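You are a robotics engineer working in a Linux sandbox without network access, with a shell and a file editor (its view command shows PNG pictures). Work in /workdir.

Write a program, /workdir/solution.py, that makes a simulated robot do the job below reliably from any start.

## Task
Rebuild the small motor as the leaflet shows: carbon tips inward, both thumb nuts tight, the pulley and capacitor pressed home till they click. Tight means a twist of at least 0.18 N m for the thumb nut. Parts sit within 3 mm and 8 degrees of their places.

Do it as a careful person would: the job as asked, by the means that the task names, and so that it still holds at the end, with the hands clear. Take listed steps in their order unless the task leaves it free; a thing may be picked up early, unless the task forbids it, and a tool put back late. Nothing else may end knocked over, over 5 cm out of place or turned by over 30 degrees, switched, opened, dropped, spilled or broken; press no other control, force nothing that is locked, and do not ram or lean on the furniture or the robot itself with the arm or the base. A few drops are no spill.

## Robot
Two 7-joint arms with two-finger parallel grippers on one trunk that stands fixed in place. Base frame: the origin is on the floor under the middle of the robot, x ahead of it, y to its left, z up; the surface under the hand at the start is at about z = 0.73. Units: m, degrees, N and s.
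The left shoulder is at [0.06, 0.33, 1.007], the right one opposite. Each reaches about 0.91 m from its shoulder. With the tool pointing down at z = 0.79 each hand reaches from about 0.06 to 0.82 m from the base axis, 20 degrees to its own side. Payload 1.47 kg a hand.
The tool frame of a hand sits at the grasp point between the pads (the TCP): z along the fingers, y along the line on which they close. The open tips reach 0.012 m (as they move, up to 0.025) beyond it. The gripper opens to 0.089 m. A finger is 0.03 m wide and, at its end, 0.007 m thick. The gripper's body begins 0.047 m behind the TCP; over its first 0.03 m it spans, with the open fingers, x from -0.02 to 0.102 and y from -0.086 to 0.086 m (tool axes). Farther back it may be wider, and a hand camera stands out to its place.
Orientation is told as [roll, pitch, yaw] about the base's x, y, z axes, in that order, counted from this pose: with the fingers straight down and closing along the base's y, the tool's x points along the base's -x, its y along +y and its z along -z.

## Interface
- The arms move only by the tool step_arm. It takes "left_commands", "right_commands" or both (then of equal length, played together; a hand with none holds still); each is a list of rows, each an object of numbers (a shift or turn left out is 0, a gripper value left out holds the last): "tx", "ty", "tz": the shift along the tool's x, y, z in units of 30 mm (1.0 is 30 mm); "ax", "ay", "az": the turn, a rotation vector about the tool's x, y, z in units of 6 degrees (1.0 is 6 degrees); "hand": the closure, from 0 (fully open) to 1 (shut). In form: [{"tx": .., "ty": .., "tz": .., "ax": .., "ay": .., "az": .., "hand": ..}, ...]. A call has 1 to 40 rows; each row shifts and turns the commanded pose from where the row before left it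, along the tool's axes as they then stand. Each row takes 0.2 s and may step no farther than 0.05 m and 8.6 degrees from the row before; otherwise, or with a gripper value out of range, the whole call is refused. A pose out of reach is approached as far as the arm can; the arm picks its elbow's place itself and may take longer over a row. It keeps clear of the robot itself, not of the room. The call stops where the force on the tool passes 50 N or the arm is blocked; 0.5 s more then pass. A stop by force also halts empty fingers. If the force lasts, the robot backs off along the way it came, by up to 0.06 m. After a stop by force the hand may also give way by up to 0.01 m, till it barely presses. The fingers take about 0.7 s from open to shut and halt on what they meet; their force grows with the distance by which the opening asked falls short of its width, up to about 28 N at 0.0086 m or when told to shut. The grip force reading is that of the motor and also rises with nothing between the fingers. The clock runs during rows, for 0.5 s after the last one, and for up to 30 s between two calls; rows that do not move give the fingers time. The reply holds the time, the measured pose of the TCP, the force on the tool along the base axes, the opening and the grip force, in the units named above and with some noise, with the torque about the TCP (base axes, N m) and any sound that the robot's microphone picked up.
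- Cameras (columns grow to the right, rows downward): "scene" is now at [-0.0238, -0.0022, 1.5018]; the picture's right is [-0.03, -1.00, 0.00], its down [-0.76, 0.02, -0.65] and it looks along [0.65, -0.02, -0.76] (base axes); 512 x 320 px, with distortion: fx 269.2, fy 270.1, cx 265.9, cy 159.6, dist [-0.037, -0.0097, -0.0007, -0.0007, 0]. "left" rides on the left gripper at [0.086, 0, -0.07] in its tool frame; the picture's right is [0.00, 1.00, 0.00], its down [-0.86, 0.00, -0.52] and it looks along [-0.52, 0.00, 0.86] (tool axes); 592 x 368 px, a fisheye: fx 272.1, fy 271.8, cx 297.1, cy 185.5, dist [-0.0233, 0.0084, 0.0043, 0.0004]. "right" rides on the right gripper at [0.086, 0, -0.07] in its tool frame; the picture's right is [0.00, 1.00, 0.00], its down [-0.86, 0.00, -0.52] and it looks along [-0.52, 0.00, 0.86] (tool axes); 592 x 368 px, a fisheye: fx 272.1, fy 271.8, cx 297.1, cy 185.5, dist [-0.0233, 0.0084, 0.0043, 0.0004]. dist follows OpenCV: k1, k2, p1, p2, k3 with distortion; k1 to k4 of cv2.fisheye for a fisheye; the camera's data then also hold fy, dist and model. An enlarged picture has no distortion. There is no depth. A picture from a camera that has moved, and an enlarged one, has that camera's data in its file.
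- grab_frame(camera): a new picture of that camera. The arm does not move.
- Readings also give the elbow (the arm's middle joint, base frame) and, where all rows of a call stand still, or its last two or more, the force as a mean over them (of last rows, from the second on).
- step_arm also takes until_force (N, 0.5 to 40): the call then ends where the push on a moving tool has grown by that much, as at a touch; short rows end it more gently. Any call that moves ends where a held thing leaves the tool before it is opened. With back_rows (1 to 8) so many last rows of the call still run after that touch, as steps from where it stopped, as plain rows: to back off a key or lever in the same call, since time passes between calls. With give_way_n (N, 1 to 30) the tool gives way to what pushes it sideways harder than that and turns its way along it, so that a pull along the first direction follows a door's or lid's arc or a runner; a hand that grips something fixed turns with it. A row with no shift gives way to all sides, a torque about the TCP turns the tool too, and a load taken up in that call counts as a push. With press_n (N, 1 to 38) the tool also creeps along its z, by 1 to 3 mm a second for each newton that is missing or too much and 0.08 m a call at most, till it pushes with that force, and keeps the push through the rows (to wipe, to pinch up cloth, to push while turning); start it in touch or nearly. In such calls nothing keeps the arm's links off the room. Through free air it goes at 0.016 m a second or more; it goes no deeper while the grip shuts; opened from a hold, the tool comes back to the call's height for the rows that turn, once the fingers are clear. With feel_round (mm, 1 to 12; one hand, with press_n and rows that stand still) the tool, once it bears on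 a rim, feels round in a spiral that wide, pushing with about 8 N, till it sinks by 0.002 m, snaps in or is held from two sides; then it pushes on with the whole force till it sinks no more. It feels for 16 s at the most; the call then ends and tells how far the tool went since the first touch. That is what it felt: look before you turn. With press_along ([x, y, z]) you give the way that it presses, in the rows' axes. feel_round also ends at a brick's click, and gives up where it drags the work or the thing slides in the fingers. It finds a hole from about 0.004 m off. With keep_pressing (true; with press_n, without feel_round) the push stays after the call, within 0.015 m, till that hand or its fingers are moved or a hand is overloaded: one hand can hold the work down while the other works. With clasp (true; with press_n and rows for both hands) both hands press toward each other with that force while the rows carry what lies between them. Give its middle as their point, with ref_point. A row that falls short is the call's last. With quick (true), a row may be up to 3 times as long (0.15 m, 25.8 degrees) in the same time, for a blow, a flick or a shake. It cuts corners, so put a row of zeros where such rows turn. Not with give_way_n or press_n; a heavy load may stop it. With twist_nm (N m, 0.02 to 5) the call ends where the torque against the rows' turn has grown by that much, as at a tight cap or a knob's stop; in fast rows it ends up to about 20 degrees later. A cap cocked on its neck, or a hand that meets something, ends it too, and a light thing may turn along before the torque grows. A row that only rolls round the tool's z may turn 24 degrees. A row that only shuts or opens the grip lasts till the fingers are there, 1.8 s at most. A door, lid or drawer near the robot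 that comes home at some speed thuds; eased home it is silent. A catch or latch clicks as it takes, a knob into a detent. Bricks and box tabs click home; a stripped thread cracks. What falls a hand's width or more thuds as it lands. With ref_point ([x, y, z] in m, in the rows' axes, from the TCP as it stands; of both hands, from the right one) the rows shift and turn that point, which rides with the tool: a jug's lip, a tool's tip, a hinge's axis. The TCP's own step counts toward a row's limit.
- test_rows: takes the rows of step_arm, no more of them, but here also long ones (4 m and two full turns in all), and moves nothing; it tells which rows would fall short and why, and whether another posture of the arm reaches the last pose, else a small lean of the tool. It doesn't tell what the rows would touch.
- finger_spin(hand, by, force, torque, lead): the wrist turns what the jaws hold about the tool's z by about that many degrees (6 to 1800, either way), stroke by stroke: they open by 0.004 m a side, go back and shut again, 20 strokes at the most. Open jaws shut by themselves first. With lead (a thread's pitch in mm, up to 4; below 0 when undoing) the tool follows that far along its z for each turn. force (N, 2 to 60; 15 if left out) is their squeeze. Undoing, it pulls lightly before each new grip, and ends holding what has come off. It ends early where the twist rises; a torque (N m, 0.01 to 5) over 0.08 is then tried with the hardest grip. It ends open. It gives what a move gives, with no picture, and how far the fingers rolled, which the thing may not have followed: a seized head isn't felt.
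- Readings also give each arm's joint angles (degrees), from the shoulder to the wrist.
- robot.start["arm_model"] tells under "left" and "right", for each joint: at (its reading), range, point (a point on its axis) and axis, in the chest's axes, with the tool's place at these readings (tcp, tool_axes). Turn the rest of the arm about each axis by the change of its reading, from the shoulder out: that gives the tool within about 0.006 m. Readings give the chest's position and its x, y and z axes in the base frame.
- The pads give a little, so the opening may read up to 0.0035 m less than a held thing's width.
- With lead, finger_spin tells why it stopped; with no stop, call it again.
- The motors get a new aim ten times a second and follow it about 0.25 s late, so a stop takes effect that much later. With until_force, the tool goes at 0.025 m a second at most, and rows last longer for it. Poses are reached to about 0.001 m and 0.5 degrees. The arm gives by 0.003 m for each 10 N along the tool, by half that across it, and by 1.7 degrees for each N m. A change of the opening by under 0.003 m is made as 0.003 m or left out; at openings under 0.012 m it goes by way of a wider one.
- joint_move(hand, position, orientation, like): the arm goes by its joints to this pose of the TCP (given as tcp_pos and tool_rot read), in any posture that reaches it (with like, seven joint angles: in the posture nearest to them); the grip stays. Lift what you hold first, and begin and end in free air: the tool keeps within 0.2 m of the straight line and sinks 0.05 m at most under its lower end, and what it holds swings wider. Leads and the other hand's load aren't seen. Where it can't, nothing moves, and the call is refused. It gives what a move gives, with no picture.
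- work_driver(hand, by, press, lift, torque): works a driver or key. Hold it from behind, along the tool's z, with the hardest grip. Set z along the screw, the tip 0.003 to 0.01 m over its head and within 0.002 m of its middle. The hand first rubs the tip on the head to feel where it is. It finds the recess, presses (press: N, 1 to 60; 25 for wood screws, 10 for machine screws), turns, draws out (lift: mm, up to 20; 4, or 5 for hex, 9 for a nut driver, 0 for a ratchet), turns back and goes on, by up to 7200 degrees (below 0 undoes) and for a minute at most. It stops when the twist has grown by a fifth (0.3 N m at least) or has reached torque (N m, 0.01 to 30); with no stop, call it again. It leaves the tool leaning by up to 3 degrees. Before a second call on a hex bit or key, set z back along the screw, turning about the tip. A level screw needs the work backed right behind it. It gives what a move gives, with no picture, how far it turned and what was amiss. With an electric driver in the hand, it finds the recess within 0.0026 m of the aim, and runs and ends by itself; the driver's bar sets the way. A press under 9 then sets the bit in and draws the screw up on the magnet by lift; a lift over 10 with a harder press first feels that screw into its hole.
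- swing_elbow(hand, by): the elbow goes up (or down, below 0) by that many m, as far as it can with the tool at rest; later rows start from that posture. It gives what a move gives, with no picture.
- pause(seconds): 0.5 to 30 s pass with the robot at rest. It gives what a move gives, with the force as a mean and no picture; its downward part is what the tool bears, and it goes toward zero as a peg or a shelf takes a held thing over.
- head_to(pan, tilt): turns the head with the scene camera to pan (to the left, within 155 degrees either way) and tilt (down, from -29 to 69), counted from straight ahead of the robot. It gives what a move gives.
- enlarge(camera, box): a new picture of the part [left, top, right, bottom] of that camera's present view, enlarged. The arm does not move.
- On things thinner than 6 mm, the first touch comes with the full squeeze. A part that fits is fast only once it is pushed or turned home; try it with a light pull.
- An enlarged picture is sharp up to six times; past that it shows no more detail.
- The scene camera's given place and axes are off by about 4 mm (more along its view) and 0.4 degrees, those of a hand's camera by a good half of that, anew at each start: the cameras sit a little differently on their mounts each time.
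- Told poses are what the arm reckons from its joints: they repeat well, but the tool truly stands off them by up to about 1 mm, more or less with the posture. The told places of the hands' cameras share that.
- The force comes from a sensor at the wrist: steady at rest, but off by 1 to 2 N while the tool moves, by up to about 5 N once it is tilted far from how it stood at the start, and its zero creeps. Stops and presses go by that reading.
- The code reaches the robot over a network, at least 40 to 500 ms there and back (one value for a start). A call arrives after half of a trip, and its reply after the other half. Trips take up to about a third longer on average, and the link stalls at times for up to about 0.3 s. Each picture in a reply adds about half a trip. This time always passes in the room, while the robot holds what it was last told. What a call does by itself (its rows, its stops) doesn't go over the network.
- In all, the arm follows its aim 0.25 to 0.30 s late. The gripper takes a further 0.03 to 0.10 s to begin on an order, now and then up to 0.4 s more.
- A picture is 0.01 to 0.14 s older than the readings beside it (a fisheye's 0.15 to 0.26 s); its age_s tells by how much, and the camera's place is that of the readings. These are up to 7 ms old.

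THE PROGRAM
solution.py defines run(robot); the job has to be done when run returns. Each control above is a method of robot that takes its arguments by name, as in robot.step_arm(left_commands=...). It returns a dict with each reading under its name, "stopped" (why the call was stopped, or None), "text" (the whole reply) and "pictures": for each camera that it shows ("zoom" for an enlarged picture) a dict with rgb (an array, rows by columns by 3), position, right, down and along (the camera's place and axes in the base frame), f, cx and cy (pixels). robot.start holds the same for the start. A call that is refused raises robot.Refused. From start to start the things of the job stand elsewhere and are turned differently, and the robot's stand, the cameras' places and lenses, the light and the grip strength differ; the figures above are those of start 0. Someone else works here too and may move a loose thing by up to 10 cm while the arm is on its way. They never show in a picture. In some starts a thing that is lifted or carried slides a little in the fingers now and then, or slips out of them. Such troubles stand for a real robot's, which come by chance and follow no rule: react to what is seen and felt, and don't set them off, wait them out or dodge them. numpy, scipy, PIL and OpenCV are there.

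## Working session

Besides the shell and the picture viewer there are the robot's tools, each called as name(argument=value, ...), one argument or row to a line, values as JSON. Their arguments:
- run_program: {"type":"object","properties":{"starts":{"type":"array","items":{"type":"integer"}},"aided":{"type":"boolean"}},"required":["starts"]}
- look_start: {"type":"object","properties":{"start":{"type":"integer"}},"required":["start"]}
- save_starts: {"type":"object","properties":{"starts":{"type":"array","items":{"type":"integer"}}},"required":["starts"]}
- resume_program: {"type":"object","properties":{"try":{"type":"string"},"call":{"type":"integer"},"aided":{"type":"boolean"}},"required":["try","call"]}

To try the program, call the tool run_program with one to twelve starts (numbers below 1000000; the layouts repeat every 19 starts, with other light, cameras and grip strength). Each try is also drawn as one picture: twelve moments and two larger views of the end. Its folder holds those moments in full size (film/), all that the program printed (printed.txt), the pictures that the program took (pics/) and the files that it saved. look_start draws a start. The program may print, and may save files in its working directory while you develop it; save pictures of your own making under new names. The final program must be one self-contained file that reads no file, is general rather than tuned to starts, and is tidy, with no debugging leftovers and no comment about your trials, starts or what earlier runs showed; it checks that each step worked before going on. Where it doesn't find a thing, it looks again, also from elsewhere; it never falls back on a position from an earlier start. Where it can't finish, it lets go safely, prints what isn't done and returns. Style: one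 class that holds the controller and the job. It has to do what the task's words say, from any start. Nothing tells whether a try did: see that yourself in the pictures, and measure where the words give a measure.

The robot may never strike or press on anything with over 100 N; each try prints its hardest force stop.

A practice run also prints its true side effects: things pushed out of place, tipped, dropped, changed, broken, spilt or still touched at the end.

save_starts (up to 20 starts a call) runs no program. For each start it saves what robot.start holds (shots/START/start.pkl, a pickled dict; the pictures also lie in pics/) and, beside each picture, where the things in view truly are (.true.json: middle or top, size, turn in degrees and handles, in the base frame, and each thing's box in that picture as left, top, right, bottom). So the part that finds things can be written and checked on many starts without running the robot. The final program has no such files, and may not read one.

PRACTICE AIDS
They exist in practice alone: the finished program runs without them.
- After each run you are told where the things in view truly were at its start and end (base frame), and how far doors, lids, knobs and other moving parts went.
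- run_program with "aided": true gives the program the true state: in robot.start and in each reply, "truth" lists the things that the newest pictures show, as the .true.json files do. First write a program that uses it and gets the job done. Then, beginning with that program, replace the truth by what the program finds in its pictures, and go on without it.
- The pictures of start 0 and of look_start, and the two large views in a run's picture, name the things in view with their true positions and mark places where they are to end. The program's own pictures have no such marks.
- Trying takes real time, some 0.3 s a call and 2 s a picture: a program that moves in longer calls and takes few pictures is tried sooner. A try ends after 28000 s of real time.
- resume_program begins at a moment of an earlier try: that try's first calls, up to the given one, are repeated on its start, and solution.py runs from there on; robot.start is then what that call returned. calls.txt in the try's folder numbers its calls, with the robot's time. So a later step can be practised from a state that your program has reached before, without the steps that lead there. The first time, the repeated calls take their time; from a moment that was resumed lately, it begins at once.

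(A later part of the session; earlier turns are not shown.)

```bash
cd /workdir && sed -n 560,1000p solution.py
```

```text
def sleeve_features():
    return cylinder(6.98, 0.05, 29.95, "black", bevel=0.16) + rim(4.46, 0.05) + rim(4.46, 29.95)


def stator_features():
    core = quartered([(47.85, 8.92), (23.85, 28.93)])
    f = solid(core, 11, 35) + contour(core, 11.13) + contour(core, 34.87) + uprights(core, 11, 35)
    for z, normal in ((11.05, -1), (34.95, 1)):
        f += rim(20.15, z) + sum((rim(3.5, z, stud) + patch(circle_points(6.5, stud, 8), z, "iron", normal) for stud in STUDS), [])
    for s, (z0, z1, end) in itertools.product((1, -1), ((0, 11, -0.1), (35, 46, 46.1))):
        f += contour(rectangle(-3.2, 3.2, s * 21.2, s * 28.93), end)
        for k in (1, -1):
            f += solid([(0, s * 22), (0, s * 28.93), (k * 12, s * 26.5), (k * 19, s * 20.15), (k * 14, s * 15.5)], z0, z1, "copper")
    return f


def rotor_features():
    f = cylinder(5, 0.3, 8.2, None) + cylinder(7, 8.2, 19, None) + cylinder(10, 19, 35, "copper")
    f += solid(circle_points(14), 40, 50.5, "copper") + cylinder(19.5, 50.5, 75, "iron") + solid(circle_points(15), 75, 85, "copper")
    f += solid(circle_points(6.9, n=8), 85, 89) + rim(6.9, 89) + rim(17.25, 78) + solid(circle_points(4.95, n=8), 89, 139.5, "steel")
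    return f + flanks(4.95, 89, 116) + flanks(4.95, 116, 139.5) + rim(4.95, 139.5) + rim(3.45, 141)


def fan_features():
    f = cylinder(27.1, 0.2, 1.4, "cream") + cylinder(9.05, 1.4, 10.6, "cream") + rim(5.25, 10.6) + rim(5.25, 0.2)
    for a in range(0, 360, 30):
        R = turn(Z, a)
        f += solid(rectangle(9, 26.8, -0.5, 0.5) @ R[:2, :2].T, 1.4, 10.3)
        f += sum((line(R @ (10, y, 10), R @ (26, y, 10)) for y in (-0.75, 0.75)), [])
    return f


def bracket_features():
    flange = quartered([(50.85, 8.9), (12, 21.87)])
    f = solid(flange, 0, 8, "grey") + contour(flange, 0.1) + contour(flange, 7.9) + cylinder(19.85, 7.9, 13.1, "grey") + rim(16.33, 13.1)
    return f + sum((rim(3.5, z, stud) for stud in STUDS for z in (0.1, 7.9)), []) + rim(11.5, 0.1)


def washer_features():
    return cylinder(9.8, 0.05, 1.95, "steel") + rim(3.45, 0.05) + rim(3.45, 1.95)


def nut_features():
    return cylinder(7.4, 0.3, 6.25, "brass") + cylinder(12.63, 6.25, 15.9, "brass") + rim(3.45, 16) + rim(3.45, 0.2)


def capacitor_features():
    f = solid(circle_points(12.47), 0.5, 18.95, "blue") + solid(circle_points(12.47), 18.95, 31.15, "paper")
    f += solid(circle_points(12.47), 31.15, 41, "blue", "grey") + flanks(12.47, 1, 40.6)
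    return f + sum((rim(r, z) for r, z in ((11.75, 0), (12.47, 1), (12.47, 18.95), (12.47, 31.15), (12.47, 40.6), (10.5, 42))), [])


def pulley_features():
    return cylinder(9, 0.2, 5.8, "black") + cylinder(14.87, 5.8, 19.7, "black", bevel=0.05) + rim(6, 0)


# How a part can lie at rest, and after how many degrees about the upright it looks the same again.
# Perches are rests on a narrow side or on two rims: a fall may end so, and a part is turned over by way of one.
UPRIGHT, OVERTURNED, LYING, SIDEWAYS = np.eye(3), turn(X, 180), turn(Y, 90), turn(X, 90)
ROUND = 0

SHAPES = {
    "base": build(base_features(), 6),
    "left board": build(board_features(1), 20),
    "right board": build(board_features(-1), 20),
    "leaflet": build(leaflet_features(), 25),
    "bearing": build(bearing_features(), mark="red", rests=[(UPRIGHT, ROUND)], perches=[(LYING, 180)]),
    "plate": build(plate_features(), mark="brown", rests=[(UPRIGHT, 180), (OVERTURNED, 180)], perches=[(SIDEWAYS, 360)]),
    "holder": build(holder_features(), 2, mark="brass",
                    rests=[(UPRIGHT, 360), (LYING, 360), (LYING.T, 360), (turn(X, 173), 360), (SIDEWAYS, 360)]),
    "sleeve": build(sleeve_features(), mark="black", rests=[(UPRIGHT, ROUND), (LYING, 180)]),
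    "stator": build(stator_features(), 4, mark="copper", rests=[(UPRIGHT, 180), (SIDEWAYS, 180)], perches=[(LYING, 180)]),
    "rotor": build(rotor_features(), 4, mark="copper", rests=[(UPRIGHT, ROUND), (LYING, 360)]),
    "fan": build(fan_features(), mark="cream", rests=[(UPRIGHT, 30), (OVERTURNED, 30)], perches=[(LYING, 360)]),
    "bracket": build(bracket_features(), mark="grey", rests=[(UPRIGHT, 180), (OVERTURNED, 180)],
                     perches=[(LYING, 360), (SIDEWAYS, 360)]),
    "washer": build(washer_features(), 2, mark="steel", rests=[(UPRIGHT, ROUND)], perches=[(LYING, 180)]),
    "nut": build(nut_features(), mark="brass", rests=[(UPRIGHT, ROUND), (OVERTURNED, ROUND), (LYING, 360)],
                 perches=[(turn(Y, 48), 360)]),
    "capacitor": build(capacitor_features(), mark="blue", rests=[(UPRIGHT, ROUND), (OVERTURNED, ROUND), (LYING, 360)]),
    "pulley": build(pulley_features(), mark="black", rests=[(UPRIGHT, ROUND), (OVERTURNED, ROUND), (LYING, 360)],
                    perches=[(turn(Y, 44), 360)]),
}


# ---------------------------------------------------------------- finding things

def paint_map(view, paint):
    """For each pixel, how surely it shows this paint and not the table or a board."""
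    if paint not in view.cache:
        if "tones" not in view.cache:
            view.cache["tones"] = (tones(blurred(view, 0.7)) - view.tint).astype(np.float32)
        likeness = {name: np.exp(-0.5 * np.sum(((view.cache["tones"] - COLOURS[name][0]) / COLOURS[name][1]) ** 2, -1))
                    for name in {paint, "green", "wood"}}
        view.cache[paint] = (likeness[paint] / (sum(likeness.values()) + 0.1)).astype(np.float32)
    return view.cache[paint]


def edge_tensor(view, sigma):
    """The edges near each pixel: their direction, as a vector at twice their angle, and their strength."""
    image = blurred(view, 0.7)
    gx, gy = (cv2.Sobel(image, cv2.CV_32F, *order) / 8 / (norm(image)[..., None] + 60) for order in ((1, 0), (0, 1)))
    field = np.dstack([np.sum(gx * gx - gy * gy, 2), np.sum(2 * gx * gy, 2), np.sum(gx * gx + gy * gy, 2)])
    return cv2.GaussianBlur(field / np.sqrt(field[..., 2:] + 1e-5), (0, 0), sigma)


def edge_field(view, sigma):
    """The direction of the edges near each pixel, as a vector that is nearly 1 long where they are clear."""
    tensor = edge_tensor(view, sigma)
    return tensor[..., :2] / (tensor[..., 2:] + 0.015)


def thinned(values, most):
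    return values[np.linspace(0, len(values) - 1, most).astype(int)] if len(values) > most else values


def seen_spots(shape, T, view):
    """Pixels and paints of the shape's surface as the view should show it, each paint weighed by its area."""
    eye = carry(inverse(T), view.T[:3, 3])
    facing = np.sum(unit(eye - shape.spots) * shape.spot_normals, 1)
    chosen = thinned(np.flatnonzero(facing > 0.2), 120)
    chosen = chosen[~hidden(shape.spots[chosen], eye, shape.planes)]
    world = carry(T, shape.spots[chosen])
    pixels, paints = project(view, world)[0], shape.paints[chosen]
    shown = in_frame(view, pixels, 0) & ~hidden(world, view.T[:3, 3], view.blockers)
    weights = facing[chosen][shown] / np.sqrt(np.bincount(paints[shown], facing[chosen][shown])[paints[shown]])
    return pixels[shown], paints[shown], weights / max(weights.sum(), 1e-6)


def colour_match(shape, T, view):
    pixels, paints, weights = seen_spots(shape, T, view)
    columns, rows = np.round(pixels).astype(int).T
    return float(sum(paint_map(view, PAINTS[k])[rows, columns] @ (weights * (paints == k)) for k in set(paints)))


def spill(shape, T, view):
    """How much the shape's telling paint goes on beyond its outline, as it wouldn't round the real thing."""
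    pixels, depth = project(view, carry(T, thinned(shape.skin, 300)))
    mask = np.zeros(view.rgb.shape[:2], np.uint8)
    cv2.fillConvexPoly(mask, cv2.convexHull(np.round(pixels).astype(np.int32)), 1)
    away = cv2.distanceTransform(1 - mask, cv2.DIST_L2, 3) * depth.mean() / view.f
    ring = np.argwhere((away > 2) & (away < 5))
    if not len(ring):
        return 0.0
    ring = thinned(ring, 150)
    shown = ~hidden(view.T[:3, 3] + ray(view, ring[:, ::-1]) * (depth.max() + 60), view.T[:3, 3], view.blockers)
    return float(np.mean(paint_map(view, shape.mark)[tuple(ring.T)] * shown))


def attitudes(rests, step=7.5):
    """The rotations in which a shape with these rests may lie on a level top."""
    return [turn(Z, yaw) @ R for R, period in rests for yaw in np.arange(0, max(period, 1), step)]


def foot(shape, T):
    """The height of the shape's lowest point."""
    return carry(T, shape.skin)[:, 2].min()


def tipped(R, yaws=(-12, 0, 12)):
    """R and the rotations near it in which a part leans on an edge, a peg or another part."""
    return [R] + [turn(turn(Z, way) @ X, tilt) @ turn(Z, yaw) @ R for tilt in (13, 27, 41) for way in range(0, 360, 45) for yaw in yaws]


def grain_for(shape):
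    return float(max(np.clip(shape.radius / 22, 0.7, 1.8), shape.radius / 45))


def match_templates(shape, view, point, level, spread, rotations, keep=3):
    """The poses within spread of the point, resting at this level, whose outlines and colours suit the view best."""
    grain = grain_for(shape)
    crop = cropped(view, point, 1.25 * shape.radius + spread + 4, grain)
    size, reach = len(crop.rgb), int(spread / grain)
    field = edge_field(crop, 1.1).reshape(-1, 2)
    field = field[:, 0] + 1j * field[:, 1]
    steps = np.array(list(itertools.product(range(-reach, reach + 1), repeat=2)))
    steps = steps[norm(steps) <= reach + 0.5]
    index = lambda pixels: np.clip(np.round(pixels).astype(int) @ (1, size) + (steps @ (1, size))[:, None], 0, size * size - 1)
    middle, found = np.full(2, (size - 1) / 2), []
    for R in rotations:
        height = level - np.min((shape.skin - shape.middle) @ R[2])
        T = pose(on_level(crop, middle, height) - R @ shape.middle, R)
        points, tangents, shown = seen_edges(shape, T, crop, 260)
        if shown.sum() < 10:
            continue
        world = carry(T, points[shown])
        normals = image_normals(crop, world, tangents[shown] @ R.T)[0] @ (1, 1j)
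        scores = (field[index(project(crop, world)[0])] @ np.conj(normals ** 2).astype(np.complex64)).real / (len(world) + 8)
        pixels, paints, weights = seen_spots(shape, T, crop)
        for k in set(paints):
            scores += 0.6 * paint_map(crop, PAINTS[k]).ravel()[index(pixels[paints == k])] @ weights[paints == k]
        best = scores.argmax()
        found.append((scores[best], pose(on_level(crop, middle + steps[best], height) - R @ shape.middle, R)))
    chosen = []
    for _, T in sorted(found, key=lambda entry: -entry[0]):
        if len(chosen) < keep and all(norm(difference(T, other)[3:]) > 0.3 for other in chosen):
            chosen.append(T)
    return chosen


def painted(shape, view, sigma):
    """For each pixel, by how much the shape's telling paint stands out round it."""
    paint = paint_map(view, shape.mark)
    return cv2.GaussianBlur(paint, (0, 0), sigma) - cv2.GaussianBlur(paint, (0, 0), 2.5 * sigma) - 0.045


def cluttered(view, sigma):
    """For each pixel, how much the edges round it run all ways."""
    tensor = edge_tensor(view, 1.6 * sigma)
    return tensor[..., 2] - norm(tensor[..., :2]) - 0.012


def seeds(shape, view, level, possible):
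    """The likeliest points at this level for the shape: by its paint, and as a sunlit board looks cream, by edges too."""
    scale = view.f / norm(on_level(view, view.centre, level) - view.T[:3, 3])
    sigma, chosen = max(1.0, 0.4 * min(shape.radius, 35) * scale), []
    signs = [painted(shape, view, sigma)] + ([cluttered(view, sigma)] if shape.mark == "cream" else [])
    for most, sign in zip((14, 28), signs):
        rows, columns = np.nonzero((sign == ndimage.maximum_filter(sign, int(3 * sigma) | 1)) & (sign > 0))
        for point in on_level(view, np.c_[columns, rows][np.argsort(-sign[rows, columns])], level):
            if len(chosen) < most and possible(point) and all(norm(point - other) > 0.5 * shape.radius for other in chosen):
                chosen.append(point)
    return chosen


def judge(shape, T, view):
    """How well the view bears out this pose: about 1 for a clear match, under 0.7 for none."""
    crop = cropped(view, carry(T, shape.middle), 1.25 * shape.radius + 6, 0.7 * grain_for(shape))
    points, tangents, shown = seen_edges(shape, T, crop)
    world = carry(T, points[shown])
    inside = in_frame(view, project(view, world)[0])
    if inside.sum() < 10:
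        return 0.0
    normals = image_normals(crop, world, tangents[shown] @ T[:3, :3].T)[0] @ (1, 1j)
    field = sample(edge_field(crop, 0.9), project(crop, world)[0][:, None])[:, 0] @ (1, 1j)
    edges = np.sum((field * np.conj(normals ** 2)).real * inside) / (len(world) + 8)
    return float(edges + 0.6 * colour_match(shape, T, crop) - (0.6 * spill(shape, T, crop) if shape.mark else 0))


def settle(shape, T, view, prior):
    """A matched template drawn onto the picture's edges, and its score."""
    grain = grain_for(shape)
    crop = cropped(view, carry(T, shape.middle), 1.25 * shape.radius + 10, 0.5 * grain)
    T = fit_pose(shape, T, [crop], (2.5 * grain, 1.5 * grain, grain), prior).T
    return judge(shape, T, view), T


def still_there(shape, T, view):
    """Whether the view bears out the shape where it was found before."""
    middle = carry(T, shape.middle)
    if not in_frame(view, project(view, middle)[0]):
        return False
    score, now = settle(shape, T, view, belief((3, 3, 1), 3))
    return score > 0.75 and norm(carry(now, shape.middle) - middle) < 5


def table_outline(view, level):
    """The corners of the table top, which shows as the largest field of green and wood."""
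    mask = (paint_map(view, "green") + paint_map(view, "wood") > 0.6).astype(np.uint8)
    _, labels, stats, _ = cv2.connectedComponentsWithStats(cv2.morphologyEx(mask, cv2.MORPH_OPEN, np.ones((3, 3))))
    green = np.bincount(labels.ravel(), (paint_map(view, "green") > 0.6).ravel())
    pixels = np.argwhere(np.isin(labels, 1 + np.flatnonzero(green[1:] > 0.1 * green[1:].max())))[:, ::-1]
    return cv2.boxPoints(cv2.minAreaRect(on_level(view, pixels, level)[:, :2].astype(np.float32)))


def find_fixtures(view, level):
    """The poses of the two boards, the base between them and the leaflet behind it; None where one doesn't show."""
    mask = cv2.morphologyEx((paint_map(view, "wood") > 0.5).astype(np.uint8), cv2.MORPH_OPEN, np.ones((5, 5)))
    _, _, stats, middles = cv2.connectedComponentsWithStats(mask)
    table = table_outline(view, level)
    middles = [p for p in on_level(view, middles[1 + np.argsort(-stats[1:, 4])], level) if within(table, p) > 60][:2]
    if len(middles) < 2:
        return None
    left, right = sorted(middles, key=lambda p: -p[1])
    facing = [turn(Z, yaw) for yaw in np.arange(-135, -44, 3)]
    searches = {"left board": (left, 60, facing), "right board": (right, 60, facing),
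                "base": ((left + right) / 2 + 40 * Z, 130, [turn(Z, yaw) for yaw in range(0, 360, 6)]),
                "leaflet": ((left + right) / 2 + (320, 0, 130), 260, [R @ turn(Z, 90) @ turn(X, 90) for R in facing])}
    found = {}
    for name, (point, spread, rotations) in searches.items():
        starts = match_templates(SHAPES[name], view, point, level, spread, rotations, 2)
        found[name] = max((settle(SHAPES[name], T, view, belief((15, 15, 0.5), 0.1, 5)) for T in starts), key=lambda entry: entry[0])
    return found


def within(polygon, point):
    """How far inside the polygon the point lies, seen from above."""
    return cv2.pointPolygonTest(np.asarray(polygon, np.float32), (float(point[0]), float(point[1])), True)


def find_kind(shape, rests, view, level_at, allowed):
    """Scores and poses of all that could be this part; level_at gives the height of the ground, allowed sifts places."""
    found, lift = [], min(shape.middle[2], 60 if shape.radius > 60 else 35)
    possible = lambda point: allowed(point) and not hidden(point[None], view.T[:3, 3], view.fingers, -2)[0]
    for seed in seeds(shape, view, level_at(on_level(view, view.centre, TABLE)) + lift, possible):
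        for T in match_templates(shape, view, seed, level_at(seed), 0.6 * shape.radius + 3, attitudes(rests), 2):
            score, T = settle(shape, T, view, belief((8, 8, 1), 6, 8))
            if possible(carry(T, shape.middle)):
                found.append((score, T))
    return found


def find_leaning(shape, T, view):
    """Scores and poses of the shape where it leans on something, near a pose in which it matches poorly."""
    starts = match_templates(shape, view, carry(T, shape.middle), foot(shape, T), 0.3 * shape.radius + 3, tipped(T[:3, :3]))
    return [settle(shape, start, view, belief((8, 8, 2), 8)) for start in starts]


def same_place(shape, T, other_shape, other_T, eye):
    """Whether two finds are two readings of one thing: they lie in one another, or in one line of sight."""
    middle, other = carry(T, shape.middle), carry(other_T, other_shape.middle)
    if norm(middle - other) > shape.radius + other_shape.radius + 10:
        return False
    inside = depth_in(planes_at(other_T, other_shape.planes), carry(T, thinned(shape.skin, 100))).max(1) > -0.5
    aside = norm(np.cross(unit(middle - eye), other - middle))
    return inside.mean() > 0.35 or aside < 0.55 * min(shape.radius, other_shape.radius)


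def sharp_fit(shape, T, views, prior, anchor=None, reaches=(2.0, 1.2, 0.7, 0.45)):
    """A pose fitted to close views, with a score that counts colours and edges alike."""
    middle = carry(T, shape.middle)
    crops = [cropped(view, middle, 1.25 * shape.radius + 8, max(shape.radius / 170, project(view, middle)[1] / view.f)) for view in views]
    fit = fit_pose(shape, T, crops, reaches, prior, anchor)
    fit.score = 0.6 * np.mean([judge(shape, fit.T, view) for view in views]) + 0.6 * fit.support
    return fit


def explained(shape, T, view):
    """The length (mm) of the picture's edges that the shape accounts for in this pose."""
    grain = 0.35 * grain_for(shape)
    crop = cropped(view, carry(T, shape.middle), 1.25 * shape.radius + 4, grain)
    ridges = cv2.Canny(np.uint8(110 * np.log1p(np.clip(blurred(crop, 1.0), 0, 255) / 30)), 14, 28, L2gradient=True)
    points, tangents, shown = seen_edges(shape, T, crop)
    ends = project(crop, carry(T, points[shown, None] + tangents[shown, None] * [[-1.2], [1.2]]))[0]
    mask = cv2.polylines(np.zeros_like(ridges), np.round(ends).astype(np.int32), False, 1, 3)
    return grain * np.count_nonzero(ridges * mask)


def best_reading(shape, fits, view):
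    """Of several fits to one thing, that which suits the view and leaves the least of it unexplained."""
    lengths = np.array([explained(shape, fit.T, view) for fit in fits])
    return fits[np.argmax([fit.score for fit in fits] + 0.8 * lengths / max(lengths.max(), 1))]


def perched(shape, T):
    """Whether the shape at T stands on a narrow side."""
    return all(angle_between(R[2], T[2, :3]) > 50 for R, _ in shape.usual)


def locate(shape, T, view, spread):
    """The best fit of the shape within spread of T in a close view; unlike T on or off a perch, it must show better."""
    groups = filter(None, ([rest for rest in shape.rests if perched(shape, rest[0]) == narrow] for narrow in (False, True)))
    fits = filter(None, (locate_resting(shape, rests, view, carry(T, shape.middle), foot(shape, T), spread) for rests in groups))
    return max(fits, key=lambda fit: fit.score + 0.15 * (perched(shape, fit.T) == perched(shape, T)),
               default=SimpleNamespace(score=0.0, support=0.0))


def locate_resting(shape, rests, view, point, level, spread):
    """The best fit of the shape within spread of the point, on or near one of these rests; or None."""
    resting = [T for rest in rests for T in match_templates(shape, view, point, level, spread, attitudes([rest]), 1)]
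    starts = match_templates(shape, view, point, level, spread, attitudes(rests), 4)
    for T in list(starts):
        turned = any(period for R, period in rests if angle_between(R[2], T[2, :3]) < 45)
        starts += match_templates(shape, view, carry(T, shape.middle), level, 5, tipped(T[:3, :3], (-12, 0, 12) if turned else (0,)), 2)
    settled = sorted((settle(shape, T, view, belief(6, 12)) for T in starts), key=lambda entry: -entry[0])
    settled[4:] = [settle(shape, T, view, belief(6, 3)) for T in resting]
    fits = [sharp_fit(shape, T, [view], belief(6, 12)) for _, T in settled]
    if not fits:
        return None
    T = best_reading(shape, fits, view).T
    fits.append(sharp_fit(shape, levelled(shape, T, np.inf), [view], belief(6, 3)))
    for R in [turn(Z, flip) @ turn(Y, roll) for flip in (0, 180) for roll in (0, 90, 180, 270)][1:]:
        other_way = match_templates(shape, view, carry(T, shape.middle), foot(shape, T), 7, [T[:3, :3] @ R], 1)
        fits += [sharp_fit(shape, start, [view], belief(6, 12)) for start in other_way]
    return best_reading(shape, fits, view)


def sight_spread(view, point, across, along):
    """The covariance of a point seen from the view; across is in mm, along a share of the distance."""
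    sight = (point - view.T[:3, 3]) * along
    return np.outer(sight, sight) + across ** 2 * np.eye(3)


def trusted(shape, fit, view, along):
    """The information of a fit about the shape's middle, less what small errors of the shape and the camera spoil."""
    lever = np.eye(6)
    lever[:3, 3:] = np.cross(np.eye(3), fit.T[:3, :3] @ shape.middle).T
    spread = lever @ np.linalg.inv(fit.information) @ lever.T + np.diag([0, 0, 0, 1, 1, 1]) * (0.2 / shape.radius) ** 2
    spread[:3, :3] += sight_spread(view, carry(fit.T, shape.middle), 0.1, max(along, 0.22 / shape.radius))
    return np.linalg.inv(spread)


def follow_up(shape, T, view, spread):
    """The best fit of the shape in a close view, given its pose to within spread and a few degrees."""
    refine = lambda start: sharp_fit(shape, start, [view], belief(6, 2.5), reaches=(2.5, 2.0, 1.2, 0.7, 0.45))
    fits = [refine(T)]
    for rise in (0, 5, -5, 10, -10):
        starts = match_templates(shape, view, carry(T, shape.middle) + rise * Z, foot(shape, T) + rise, spread, [T[:3, :3]], 1)
        fits += [refine(start) for start in starts]
        if max(fit.support for fit in fits) > 0.8:
            break
    return max(fits, key=lambda fit: fit.score)


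def fit_held(shape, T, view, pinch):
    """The best fit of a part that may have swung or slid between the pads; pinch is their frame, with y across them."""
    moved = lambda swing, slide=0: shifted(pinch @ pose(R=turn(Y, swing)) @ inverse(pinch) @ T, -slide * Z)
    refine = lambda start, play: sharp_fit(shape, start, [view], belief_about(pinch, start, (3, 0.8, 3), (0.8, play, 0.8)),
                                           reaches=(2.5, 2, 1.2, 0.7, 0.45))
    best = refine(T, 1.0)
    merit = lambda fit: fit.score + fit.support
    if best.support < 0.88:
        starts = match_templates(shape, view, carry(T, shape.middle), foot(shape, T), 6, [T[:3, :3]])
        best = max([best] + [refine(start, 1.0) for start in starts], key=merit)
    if best.support < 0.88:
        best = max([best] + [refine(moved(*move), 3) for move in itertools.product((0, -1.5, 1.5, -5, 5), (0, 3, 6))], key=merit)
    if best.support < 0.65:
        rotations = [moved(swing)[:3, :3] for swing in range(-36, 37, 4)]
        starts = match_templates(shape, view, carry(T, shape.middle), foot(shape, T), 0.3 * shape.radius + 6, rotations)
        best = max([best] + [refine(start, 5) for start in starts], key=merit)
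    return best


def sits_at(shape, T, views):
    """Whether the views show the part seated at T, and not above it, askew or not at all; only two can tell aside from above."""
    middle, stereo = carry(T, shape.middle), len(views) > 1
    starts = [shifted(T, rise * Z) for rise in (0, 3, 6)]
    if stereo:
        starts += [pose(middle + 2 * Z, turn(axis, tilt)) @ pose(-middle) @ T for axis in T[:3, :2].T for tilt in (9, -9)]
    fits = [sharp_fit(shape, start, views, belief((1.5, 1.5, 2.5), 5) if stereo else belief((0.4, 0.4, 2.5), 2.5)) for start in starts]
    rise = lambda fit: carry(fit.T, shape.middle)[2] - middle[2]
    fit = max(fits, key=lambda fit: fit.score - (0.005 if stereo else 0.025) * abs(rise(fit)))
    level = angle_between(fit.T[:3, 2], T[:3, 2]) < max(4.5, 75 / shape.radius)
    return level and fit.score > (0.62 if shape.mark == "steel" else 0.85 if stereo else 0.75) and rise(fit) < (1.9 if stereo else 2.8)


def levelled(shape, T, most=1.2):
    """T set exactly as the shape rests on a level top, if that moves its rim by so many mm at most."""
    ups = [R[2] for R, _ in shape.rests] + [Z, -Z]
    if any(period == ROUND for _, period in shape.rests):
        ups.append(unit(T[2, :3] * (1, 1, 0) + 1e-9))
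```

```bash
cd /workdir && sed -n 1000,1400p solution.py
```

```text
        ups.append(unit(T[2, :3] * (1, 1, 0) + 1e-9))
    up = min(ups, key=lambda way: angle_between(way, T[2, :3]))
    if np.radians(angle_between(up, T[2, :3])) * shape.radius > most:
        return T
    middle = carry(T, shape.middle)
    return pose(middle, aligning(T[:3, :3] @ up, Z)) @ pose(-middle) @ T


# ---------------------------------------------------------------- the gripper and what it must clear

WIDEST = 88.9
CAMERA = pose((86, 0, -70), np.array([[0, -0.856, -0.517], [1, 0, 0], [0, -0.517, 0.856]]))
MARGINS = (1.5, 4, 9, 45)   # by how much the layers of a height map are widened


def fingertip(width):
    """How far the tips reach beyond the TCP at this opening."""
    return np.sqrt(55 ** 2 - (width / 2 - 9) ** 2) - 29.9


def gripper_boxes(width):
    """Boxes (x0, x1, y0, y1, z0, z1) round the fingers, their links, the body, the camera and the wrist."""
    y, tip = width / 2, fingertip(width)
    finger = [(-16, 16, y, y + 7, tip - 40, tip), (-10, 10, y, y + 13, tip - 40, tip - 8),
              (-14, 14, y + 2, y + 17.5, tip - 52, tip - 38), (-8, 8, y + 8, y + 33, tip - 68, tip - 48),
              (-9, 9, y + 24, min(y + 57, 93), -76, tip - 56), (-14, 14, min(14, y + 4), max(26, y + 17), -76, tip - 44)]
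    body = [(-23, 29, -53, 53, -70, -46), (-30, 34, -53, 53, -95, -70), (-39, 39, -53, 53, -160, -95),
            (-58, -33, -18, 18, -122, -82), (74, 109, -15, 15, -101, -64), (30, 55, -7, 7, -128, -101), (55, 90, -7, 7, -118, -87),
            (-52, 52, -52, 52, -280, -160)]
    return np.array(finger + [(x0, x1, -y1, -y0, z0, z1) for x0, x1, y0, y1, z0, z1 in finger] + body)


@functools.cache
def gripper_points(width):
    """Points on those faces of the gripper that can look downward: close-set on the fingers, wider apart on the rest."""
    boxes, fingers, rest = gripper_boxes(width), [], []
    for box in boxes:
        step, points = (4.5, fingers) if box[5] > -40 else (9, rest)
        axes = [np.linspace(a, b, int((b - a) / step + 0.99) + 1) for a, b in box.reshape(3, 2)]
        grid = np.array(list(itertools.product(*axes)))
        grid = grid[(grid[:, 2] == box[5]) | (grid[:, 0] == box[0]) | (grid[:, 0] == box[1])]
        points.append(grid[box_depth(boxes, grid) < 0.1])
    return np.vstack(fingers), np.vstack(rest)


def box_depth(boxes, points):
    """How deep each point lies in the boxes."""
    return np.minimum(points[:, None] - boxes[:, 0::2], boxes[:, 1::2] - points[:, None]).min(2).max(1)


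def finger_planes(tool, width):
    boxes = gripper_boxes(width - 1.6)[:13]
    return planes_at(tool, np.array([prism_planes(rectangle(*box[:4]), *box[4:]) for box in boxes]))


def height_map(things, middle, half, floor=TABLE, margins=MARGINS, cell=1.0):
    """The heights of the things, seen from above round the middle, in one layer for each margin."""
    size = int(2 * half / cell)
    origin = np.asarray(middle[:2]) - half
    heights = np.full((size, size), floor, np.float32)
    for thing in things:
        for planes, corners in zip(planes_at(thing.T, thing.shape.planes), thing.shape.corners):
            spread = (carry(thing.T, corners)[:, :2] - origin) / cell
            (i0, j0), (i1, j1) = (np.clip(bound, 0, size).astype(int) for bound in (spread.min(0), spread.max(0) + 1))
            xs, ys = origin[0] + cell * (np.arange(i0, i1) + 0.5), origin[1] + cell * (np.arange(j0, j1) + 0.5)
            rising = np.where(np.abs(planes[:, 2]) < 1e-4, 1e-4, planes[:, 2])
            bounds = (planes[:, 3] - xs[:, None, None] * planes[:, 0] - ys[:, None] * planes[:, 1]) / rising
            top, bottom = bounds[..., rising > 0].min(2), bounds[..., rising < 0].max(2)
            heights[i0:i1, j0:j1] = np.maximum(heights[i0:i1, j0:j1], np.where(top > bottom, top, floor))
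    layers = []
    for margin in margins:
        offsets = cell * np.arange(-int(margin / cell), int(margin / cell) + 1)
        round_off = np.hypot(offsets[:, None], offsets) <= (margin if margin < 20 else np.inf)
        layers.append(cv2.dilate(heights, round_off.astype(np.uint8)).ravel())
    return SimpleNamespace(origin=origin.astype(np.float32), size=size, cell=cell, layers=np.array(layers))


def height_at(ground, x, y, layers=0):
    i, j = (np.clip((u - start) / ground.cell, 0, ground.size - 1).astype(np.int32) for u, start in zip((x, y), ground.origin))
    return np.take(ground.layers[layers], i * ground.size + j, -1)


def sunk(ground, tools, points, layers=0):
    """How far the tool would have to rise, at each of these poses, for its points to clear the ground."""
    depths = []
    for some in np.array_split(np.asarray(tools, np.float32), len(tools) // 100 + 1):
        x, y, z = some[:, :3, :3].transpose(1, 0, 2) @ points.T.astype(np.float32) + some[:, :3, 3].T[..., None]
        depths.append((height_at(ground, x, y, layers) - z).max(-1))
    return np.concatenate(depths, -1)


# ---------------------------------------------------------------- the arm's reach

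LONGEST = 645               # from the shoulder to the wrist joint
SHORTEST = 200              # the same, seen from above


def posture(shoulder, tools):
    """For tool poses: the wrist joint's place, its distance from the shoulder, and the roll of the last joint."""
    along = tools[..., :3, 2]
    flange = tools[..., :3, 3] - 247 * along
    outward = unit((flange - shoulder) * (1, 1, 0))
    ahead = unit(np.cross(np.cross(outward, Z), along))
    wrist = flange - 76 * ahead
    roll = np.arctan2(np.sum(np.cross(tools[..., :3, 0], ahead) * along, -1), np.sum(ahead * tools[..., :3, 0], -1))
    return wrist, norm(wrist - shoulder), np.degrees(roll)


def tool_at(shoulder, position, along, roll):
    """The tool pose with this place, direction of the fingers and roll of the last joint."""
    outward = unit((position - 247 * along - shoulder) * (1, 1, 0))
    x = turn(along, -roll) @ unit(np.cross(np.cross(outward, Z), along))
    return pose(position, np.c_[x, np.cross(along, x), along])


def easy_joints(shoulder, tool):
    """Roughly the joint angles with which the arm takes this pose with its elbow up and nothing twisted."""
    wrist, stretch, roll = posture(shoulder, tool)
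    corner = lambda a, b, c: np.degrees(np.arccos(np.clip((a * a + b * b - c * c) / (2 * a * b), -1, 1)))
    side, out = np.sign(shoulder[1]), wrist - shoulder
    upper, elbow = angle_between(out, Z) - corner(298, stretch, 351) - 10, 202 - corner(298, 351, stretch)
    azimuth, lean = np.degrees([np.arctan2(out[1], out[0]), np.arctan2(tool[:2, 2] @ unit(out[:2]), -tool[2, 2])])
    return [float(angle) for angle in (-side * azimuth, upper, 0, elbow, 0, 180 - upper - elbow - lean, side * roll)]


def twisted(joints):
    """Whether the arm has drifted into a posture that shortens its reach or brings the elbow down."""
    return joints[1] > 80 or abs(joints[2]) > 90 or abs(joints[4]) > 100


def strain(shoulder, tools, rise=0.0):
    """How awkward these poses are for the arm, which must also get this much higher; infinite if out of reach."""
    wrist, stretch, roll = posture(shoulder, tools)
    stretch, out = np.maximum(stretch, norm(wrist + rise * Z - shoulder)), norm((wrist - shoulder)[..., :2])
    apart = norm((tools[..., :3, 3] - 200 * tools[..., :3, 2] - shoulder * (1, -1, 1))[..., :2])     # from the other shoulder
    cost = np.maximum(stretch - 590, 0) / 25 + (np.maximum(320 - out, 0) + np.maximum(420 - apart, 0)) / 50 + 0.8 * (roll / 150) ** 2
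    free = (out > SHORTEST) & (apart > 330) & (wrist[..., 0] > shoulder[0])
    return np.where(free & (stretch < LONGEST) & (np.abs(roll) < 158), cost, np.inf)


def within_reach(shoulder, tool):
    """The tool pose, drawn in towards the shoulder or pushed out from it as far as need be."""
    inward = unit((shoulder - tool[:3, 3]) * (1, 1, 0))
    for _ in range(6):
        wrist, stretch, _ = posture(shoulder, tool)
        tool = shifted(tool, inward * (max(stretch - LONGEST, 0) - max(SHORTEST - norm((wrist - shoulder)[:2]), 0)))
    return tool


def leaning_out(shoulder, tool, pivot):
    """The tool pose, with its fingers turned outward about the pivot as little as brings it within reach."""
    axis = unit(np.cross(pivot - shoulder, Z))
    tools = [pose(pivot, turn(axis, lean)) @ pose(-pivot) @ tool for lean in np.arange(0, 8, 0.5)]
    return next((T for T in tools if posture(shoulder, T)[1] < LONGEST - 2), tools[-1])


def between(start, end, stride, swing=7.5):
    """Poses along the straight way from start to end, at most stride mm and swing degrees apart."""
    step = difference(end, start)
    count = int(max(norm(step[:3]) / stride, np.degrees(norm(step[3:])) / swing) + 0.999) or 1
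    return [nudged(start, step * (k + 1) / count) for k in range(count)]


def rows_through(poses, opening):
    """The rows of step_arm that lead from the first pose through the others."""
    steps = [inverse(a) @ b for a, b in itertools.pairwise(poses)]
    numbers = [(*step[:3, 3] / 30, *rotvec(step[:3, :3]) / 6, np.clip(1 - opening / WIDEST, 0, 1)) for step in steps]
    return [dict(zip(("tx", "ty", "tz", "ax", "ay", "az", "hand"), map(float, row))) for row in numbers]


# ---------------------------------------------------------------- grasps

def grip(closing, width, low, high, cost=0.0):
    """Two opposite faces, width apart; low and high are corners of the flat or line midway between them."""
    axes = [np.linspace(a, b, int(abs(b - a) / 1.5) + 1) for a, b in zip(low, high)]
    return SimpleNamespace(closing=np.array(closing, float), width=width, cost=cost, points=np.array(list(itertools.product(*axes))))


GRIPS = {
    "bearing": [grip(Y, 30, (0, 0, 0.5), (0, 0, 8.5))],
    "plate": [grip(X, 22, (0, s * 24, 0), (0, s * 45, 5)) for s in (1, -1)]
             + [grip(Y, 22, (s * 24, 0, 0), (s * 49, 0, 5), 1.5) for s in (1, -1)],
    "holder": [grip(X, 12, (0, -11.5, 0.5), (0, 11.5, 14.5)), grip(Y, 30.2, (-3.5, 3.1, 7), (3.5, 3.1, 12), 1.0),
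               grip(Z, 16.5, (-5, -11, 8.25), (5, -5, 8.25), 1.0), grip(Z, 14.5, (-5.5, 0, 7.4), (5.5, 11.5, 7.4), 1.0)],
    "sleeve": [grip(Y, 14, (0, 0, 1), (0, 0, 29)), grip(Z, 30, (-5, -5, 15), (5, 5, 15), 1.0)],
    "stator": [grip(Y, 58, (-23, 0, 11), (23, 0, 35)), grip(Z, 24, (30, -8, 23), (46, 8, 23), 4.0)],
    "rotor": [grip(Y, 10, (0, 0, 94), (0, 0, 140)), grip(Y, 39, (0, 0, 51), (0, 0, 75))],
    "fan": [grip(Y, 54, (0, 0, 0), (0, 0, 10))],
    "bracket": [grip(Y, 44, (-12, 0, 0), (12, 0, 8))] + [grip(turn(Z, a) @ X, 39.8, (0, 0, 8), (0, 0, 13), 1.0) for a in range(0, 180, 30)],
    "washer": [grip(Y, 20, (0, 0, 0), (0, 0, 2))],
    "nut": [grip(Y, 25.6, (0, 0, 6), (0, 0, 15.5)), grip(Z, 16, (-5, -5, 8), (5, 5, 8), 1.0)],
    "capacitor": [grip(Y, 24, (0, 0, 1), (0, 0, 38.5)), grip(Z, 42, (-7, -7, 21), (7, 7, 21), 1.0)],
    "pulley": [grip(Y, 30, (0, 0, 5.5), (0, 0, 20)), grip(Z, 20, (-6, -6, 10), (6, 6, 10), 1.0)],
}
# After how many degrees about its axis a part is as good as before, and the height of those that are alike both ways up.
PERIODS = {"plate": 180, "holder": 360, "stator": 180, "bracket": 180}
REVERSIBLE = {"bearing": 9, "sleeve": 30, "stator": 46, "washer": 2}
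REGRASP = 5.0               # the cost of setting a part down to take it anew


def twins(kind, T, step=15):
    """All poses in which the part is the same as at T; of a round one, the first has its y level."""
    if kind not in PERIODS and norm(T[:2, 2]) > 0.05:
        level = unit(np.cross(Z, T[:3, 2]))
        T = pose(T[:3, 3], np.c_[np.cross(level, T[:3, 2]), level, T[:3, 2]])
    ways = [T] + ([T @ pose(REVERSIBLE[kind] * Z, turn(Y, 180))] if kind in REVERSIBLE else [])
    return np.array([way @ pose(R=turn(Z, a)) for way in ways for a in range(0, 360, PERIODS.get(kind, step))])


@functools.cache
def grasps(kind):
    """All sound ways to hold the part: the tool's pose in the part's frame, the opening, and a cost."""
    found, skin = [], thinned(SHAPES[kind].skin, 600)
    for faces in GRIPS[kind]:
        tip, boxes = fingertip(faces.width), gripper_boxes(faces.width + 1.2)[[0, 2, 6, 8, 12]]
        middle, extent = faces.points.mean(0), norm(np.ptp(faces.points, axis=0))
        endwise, keyed = abs(faces.closing[2]) > 0.5, kind in PERIODS
        leans = (0,) if endwise and not keyed else range(-90, 91, 15) if kind in REVERSIBLE else range(-180, 180, 15)
        for side, lean in itertools.product((1, -1) if keyed or endwise else (1,), leans):
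            along = turn(faces.closing, lean) @ (X if endwise else -Z)
            R = np.c_[np.cross(side * faces.closing, along), side * faces.closing, along]
            flat = (faces.points - middle) @ R
            offsets = (0, -10, 10) if lean % 90 == 0 or keyed else (0, -6, 6, -9.5, 9.5, -13, 13)
            for offset, bite in itertools.product(offsets, (3.5, 4.5, 6, 7.5, 10, 14, 20, 28)):
                x, behind = flat[:, 0] + offset, flat[:, 2].min() + bite - flat[:, 2]
                inward = np.minimum(15.5 - np.abs(x), np.minimum(behind - 1, 38 - behind))
                held = inward > 0
                if inward.max() < 2.4 or bite > np.ptp(flat[:, 2]) + 5:
                    continue
                span = norm(np.ptp(flat[held], axis=0))
                T = pose(middle + R @ (-offset, 0, flat[:, 2].min() + bite - tip), R)
                if span < min(0.3 * extent, 6) or box_depth(boxes, carry(inverse(T), skin)).max() > 0:
                    continue
                weak = 3 * max(0, 1 - inward.max() / 6) + 2.5 * max(0, 1 - span / min(extent, 22))
                cost = faces.cost + weak + 0.03 * abs(offset)
                found.append(SimpleNamespace(T=T, width=faces.width, cost=cost, pivot=faces.points[held].mean(0), grazing=False))
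    if kind == "nut":
        found += [reaching_hold(hold, lean) for hold in filter(spins_true, found) for lean in (-6, -3, 3, 6)]
    return found + [corner_hold(lean) for lean in (-30, 30, 45, 55) if kind == "washer"]


def spins_true(hold):
    """Whether a nut in this hold turns about the tool's axis, with the fingertips clear of the bearing beside it."""
    return hold.T[2, 2] < -0.99 and norm(hold.T[:2, 3] + 20 * hold.T[:2, 2]) < 3 and hold.T[2, 3] - fingertip(hold.width) > 8.5


def reaching_hold(hold, lean):
    """The hold with a slight lean, for a stud that is too far off for an upright hand."""
    T = pose(hold.pivot, turn(Y, lean)) @ pose(-hold.pivot) @ hold.T
    return SimpleNamespace(**{**vars(hold), "T": T, "cost": hold.cost + 2 + abs(lean)})


def corner_hold(lean):
    """A washer that lies flat is too low for the pads' blunt ends, but not for their corners, grazing the ground."""
    R = turn(Y, lean) @ FINGERS_DOWN
    T = pose(2.3 * Z - R @ (-15 * np.sign(R[2, 0]), 0, fingertip(20) - 1), R)
    return SimpleNamespace(T=T, width=20, cost=5.5 if lean > 40 else 8.0, pivot=Z, grazing=True)


def tamping_hold(lean):
    """No true hold, but the fingertips just above a bearing, to both sides of the shaft."""
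    R = turn(Y, lean) @ FINGERS_DOWN
    return SimpleNamespace(T=pose(11 * Z - R @ (-15 * np.sign(R[2, 0]), 0, fingertip(17)), R), width=17)


def rate_poses(tools, width, slack, ground, own, drop=0.0):
    """Costs of tool poses for taking or leaving a part, and how far above its place the part must be let go."""
    lean, roll = np.degrees(np.arcsin(np.clip(tools[:, 2, :2], -1, 1))).T
    cost = 0.7 * (lean / 45) ** 2 + 0.6 * np.maximum(-lean / 45, 0) + (roll / 20) ** 2
    cost[(tools[:, 2, 2] > -0.2) | (np.abs(roll) > 42)] = np.inf
    lift, live = np.zeros(len(tools)), np.isfinite(cost)
    tips = np.array([(x, y * width / 2, fingertip(width)) for x in (-16, 16) for y in (-1, 1)], np.float32)
    live[live] = sunk(ground, tools[live], tips) < drop - 0.6
    (opened, rest), (closed, links) = gripper_points(round(width + 2 * slack)), gripper_points(round(width))
    live[live] = sunk(own, tools[live], np.vstack([opened, rest[rest[:, 2] > -80]])) < 0
    depths = np.maximum(sunk(ground, tools[live], np.vstack([opened, closed]), [0, 1, 2]),
                        sunk(ground, tools[live], np.unique(np.vstack([rest, links]), axis=0), [1, 1, 2]))
    lift[live] = np.maximum(depths[0] + 0.6, 0)
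    tight = np.clip(depths[1:] - lift[live], 0, 3) / 3
    cost[live] += np.where(lift[live] <= drop, 0.3 * lift[live] + 1.6 * tight[0] + 0.5 * tight[1], np.inf)
    return np.where(live, cost, np.inf), lift


def rate_grasps(kind, T, holds, things, shoulders, slacks, drop, rise, misses, near):
    """For each hand and each way to hold the part, the best tool pose with the part at T among the things.

    The open pads pass the part by the first of the slacks that will do; poses like the misses or unlike near cost more."""
    shape, alike = SHAPES[kind], twins(kind, T)
    middle = carry(T, shape.middle)
    ground = height_map(things, middle, 330)
    own = height_map([SimpleNamespace(shape=shape, T=T)], middle, shape.radius + 8, 0.0, (1.5,))
    tools = alike @ np.array([hold.T for hold in holds])[:, None]
    widths = np.array([hold.width for hold in holds])[:, None]
    strains = {}
    for name, shoulder in shoulders.items():
        x, y, z = np.moveaxis(posture(shoulder, tools)[0], -1, 0)
        strains[name] = np.where(height_at(ground, x, y, 3) < z - 60, strain(shoulder, tools, rise), np.inf)
    reached = np.isfinite(np.min(list(strains.values()), 0))
    costs, (lifts, openings) = np.full(reached.shape, np.inf), np.zeros((2, *reached.shape))
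    for width, (rank, slack) in itertools.product(np.unique(widths), enumerate(slacks)):
        chosen = reached & (widths == width) & np.isinf(costs)
        costs[chosen], lifts[chosen] = rate_poses(tools[chosen], width, slack, ground, own, drop)
        costs[chosen] += 0.7 * rank
        openings[chosen] = min(width + 2 * slack, WIDEST)
    totals = {name: costs + strains[name] for name in shoulders}
    for name, total in totals.items():
        for miss in misses:
            alike_miss = (np.abs(tools[..., :3, 1] @ miss.tool[:3, 1]) > 0.9) & (tools[..., :3, 2] @ miss.tool[:3, 2] > 0.95)
            total += (2.0 if name == miss.hand else 1.3) * alike_miss
        if near:
            total += 1.5 * ((name != near.hand) | (np.sum(tools[..., :3, :3] * near.tool[:3, :3], (-1, -2)) < 2.978))
    return [SimpleNamespace(cost=total[i, k], tool=tools[i, k], part=alike[k], lift=lifts[i, k], hold=holds[i], hand=name,
                            opening=openings[i, k], final=False)
            for name, total in totals.items() for i, k in enumerate(total.argmin(1))]


def best_pair(takes, leaves):
    """The cost, taking and leaving of the best pair with the same hand and hold."""
    return min(((a.cost + b.cost + a.hold.cost, a, b) for a, b in zip(takes, leaves)), key=lambda pair: pair[0])


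def detours(stops, leaves):
    """For each hand and hold, the best leaving at one of the stops, with all that is then still to do in its cost."""
    costs = np.array([[option.cost for option in stop] for stop in stops])
    holding, onward = np.array([leave.hold.cost for leave in leaves]), np.array([leave.cost for leave in leaves])
    for _ in range(3):
        totals = costs + (costs + holding + onward).min(1)[:, None] + REGRASP
        onward = np.minimum(onward, totals.min(0))
    return [SimpleNamespace(**{**vars(stops[k][i]), "cost": totals[k, i]}) for i, k in enumerate(totals.argmin(0))]


# ---------------------------------------------------------------- the job

SAFE = TABLE + 172          # the hand and its load travel above this height
SHAFT_TOP = 142.0
PROBES = ((0, 0), (1.4, 0), (-1.4, 0), (0, 1.2), (0, -1.2), (2.7, 0), (-2.7, 0), (0, 0))   # where to try a part that balks
SETBACKS = (RuntimeError, ValueError, IndexError, cv2.error)
MOST_SETBACKS = 9           # in one step
SURE = 0.68                 # the score above which a find is taken for true


def step(kind, at, gates, drop=0.0, yaw=0, entered=2.5, slacks=(2.2,), fastening=None):
    """A part's place on the base, and the heights at which it may meet something on its way down.

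    It may fall by drop, it has found its way once it is less than entered above its seat, and the pads leave it by a slack."""
    return SimpleNamespace(kind=kind, local=pose(at, turn(Z, yaw)), gates=[gate - at[2] for gate in gates], drop=drop,
                           entered=entered, slacks=slacks, fastening=fastening)


LEAFLET = [
    step("bearing", (0, 0, 0), (4,), 3.2),
    step("plate", (0, 0, 16), (STUD_TOP,), 3),
    *(step("holder", (0, y, 21), (25,), yaw=yaw, entered=2.0, slacks=(6, 2.2)) for y, yaw in ((30.3, 180), (-30.3, 0))),
    *(step("sleeve", (*stud, 21), (STUD_TOP,), 6, entered=4) for stud in STUDS),
    step("stator", (0, 0, 40), (STUD_TOP - 11,), 3),
    step("rotor", (0, 0, 1), (25, 16, 9)),
    *(step("sleeve", (*stud, 75), (STUD_TOP,), 6, entered=4) for stud in STUDS),
    step("fan", (0, 0, 90.3), (SHAFT_TOP,), 3, entered=4),
    step("bracket", (0, 0, 105), (STUD_TOP,), 3),
    *(step("washer", (*stud, 113), (STUD_TOP,), 7) for stud in STUDS),
    step("bearing", (0, 0, 113), (SHAFT_TOP, 118), 4),
    *(step("nut", (*stud, 115), (STUD_TOP,), entered=8.6, fastening="thread") for stud in STUDS),
    step("capacitor", (*CLIP, 0), (9,), entered=12, slacks=(6, 3.5), fastening="click"),
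    step("pulley", (0, 0, 125.5), (SHAFT_TOP,), entered=9, slacks=(5, 2.2), fastening="click"),
]
KINDS = [place.kind for place in LEAFLET]


def thing(kind, T, score=1.0):
    return SimpleNamespace(kind=kind, shape=SHAPES[kind], T=T, score=score, information=belief(8, 15), detours=None)


def middle_of(item):
    return carry(item.T, item.shape.middle)


def on_table(T):
    """The base's pose T, made level and as high as it is on the table."""
    return pose((*T[:2, 3], BASE_TOP), aligning(T[:3, 2], Z) @ T[:3, :3])


def solids_of(things):
    return np.concatenate([NO_SOLIDS] + [planes_at(item.T, item.shape.planes) for item in things])


class MotorBuilder:
    """Finds the parts with the cameras and puts the motor together; a RuntimeError stands for a setback."""

    def __init__(self, robot):
        self.robot = robot
        self.lenses = {name: {key: value for key, value in picture.items() if key != "rgb"}
                       for name, picture in robot.start["pictures"].items()}
        self.casts = {name: colour_cast(picture["rgb"]) for name, picture in robot.start["pictures"].items()}
        chest = 1000 * np.array(robot.start["chest position"])
        self.arms = {name: SimpleNamespace(name=name, side=side, shoulder=chest + (60, 330 * side, 0), mount=np.eye(4),
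                                           berth=np.array([330.0, 580 * side, 1010]), opening=WIDEST, load=None, parked=False)
                     for name, side in (("left", 1), ("right", -1))}
        self.read(robot.start)
        for arm in self.arms.values():
            arm.aim = arm.tool
        self.head_mount = np.eye(4)
```

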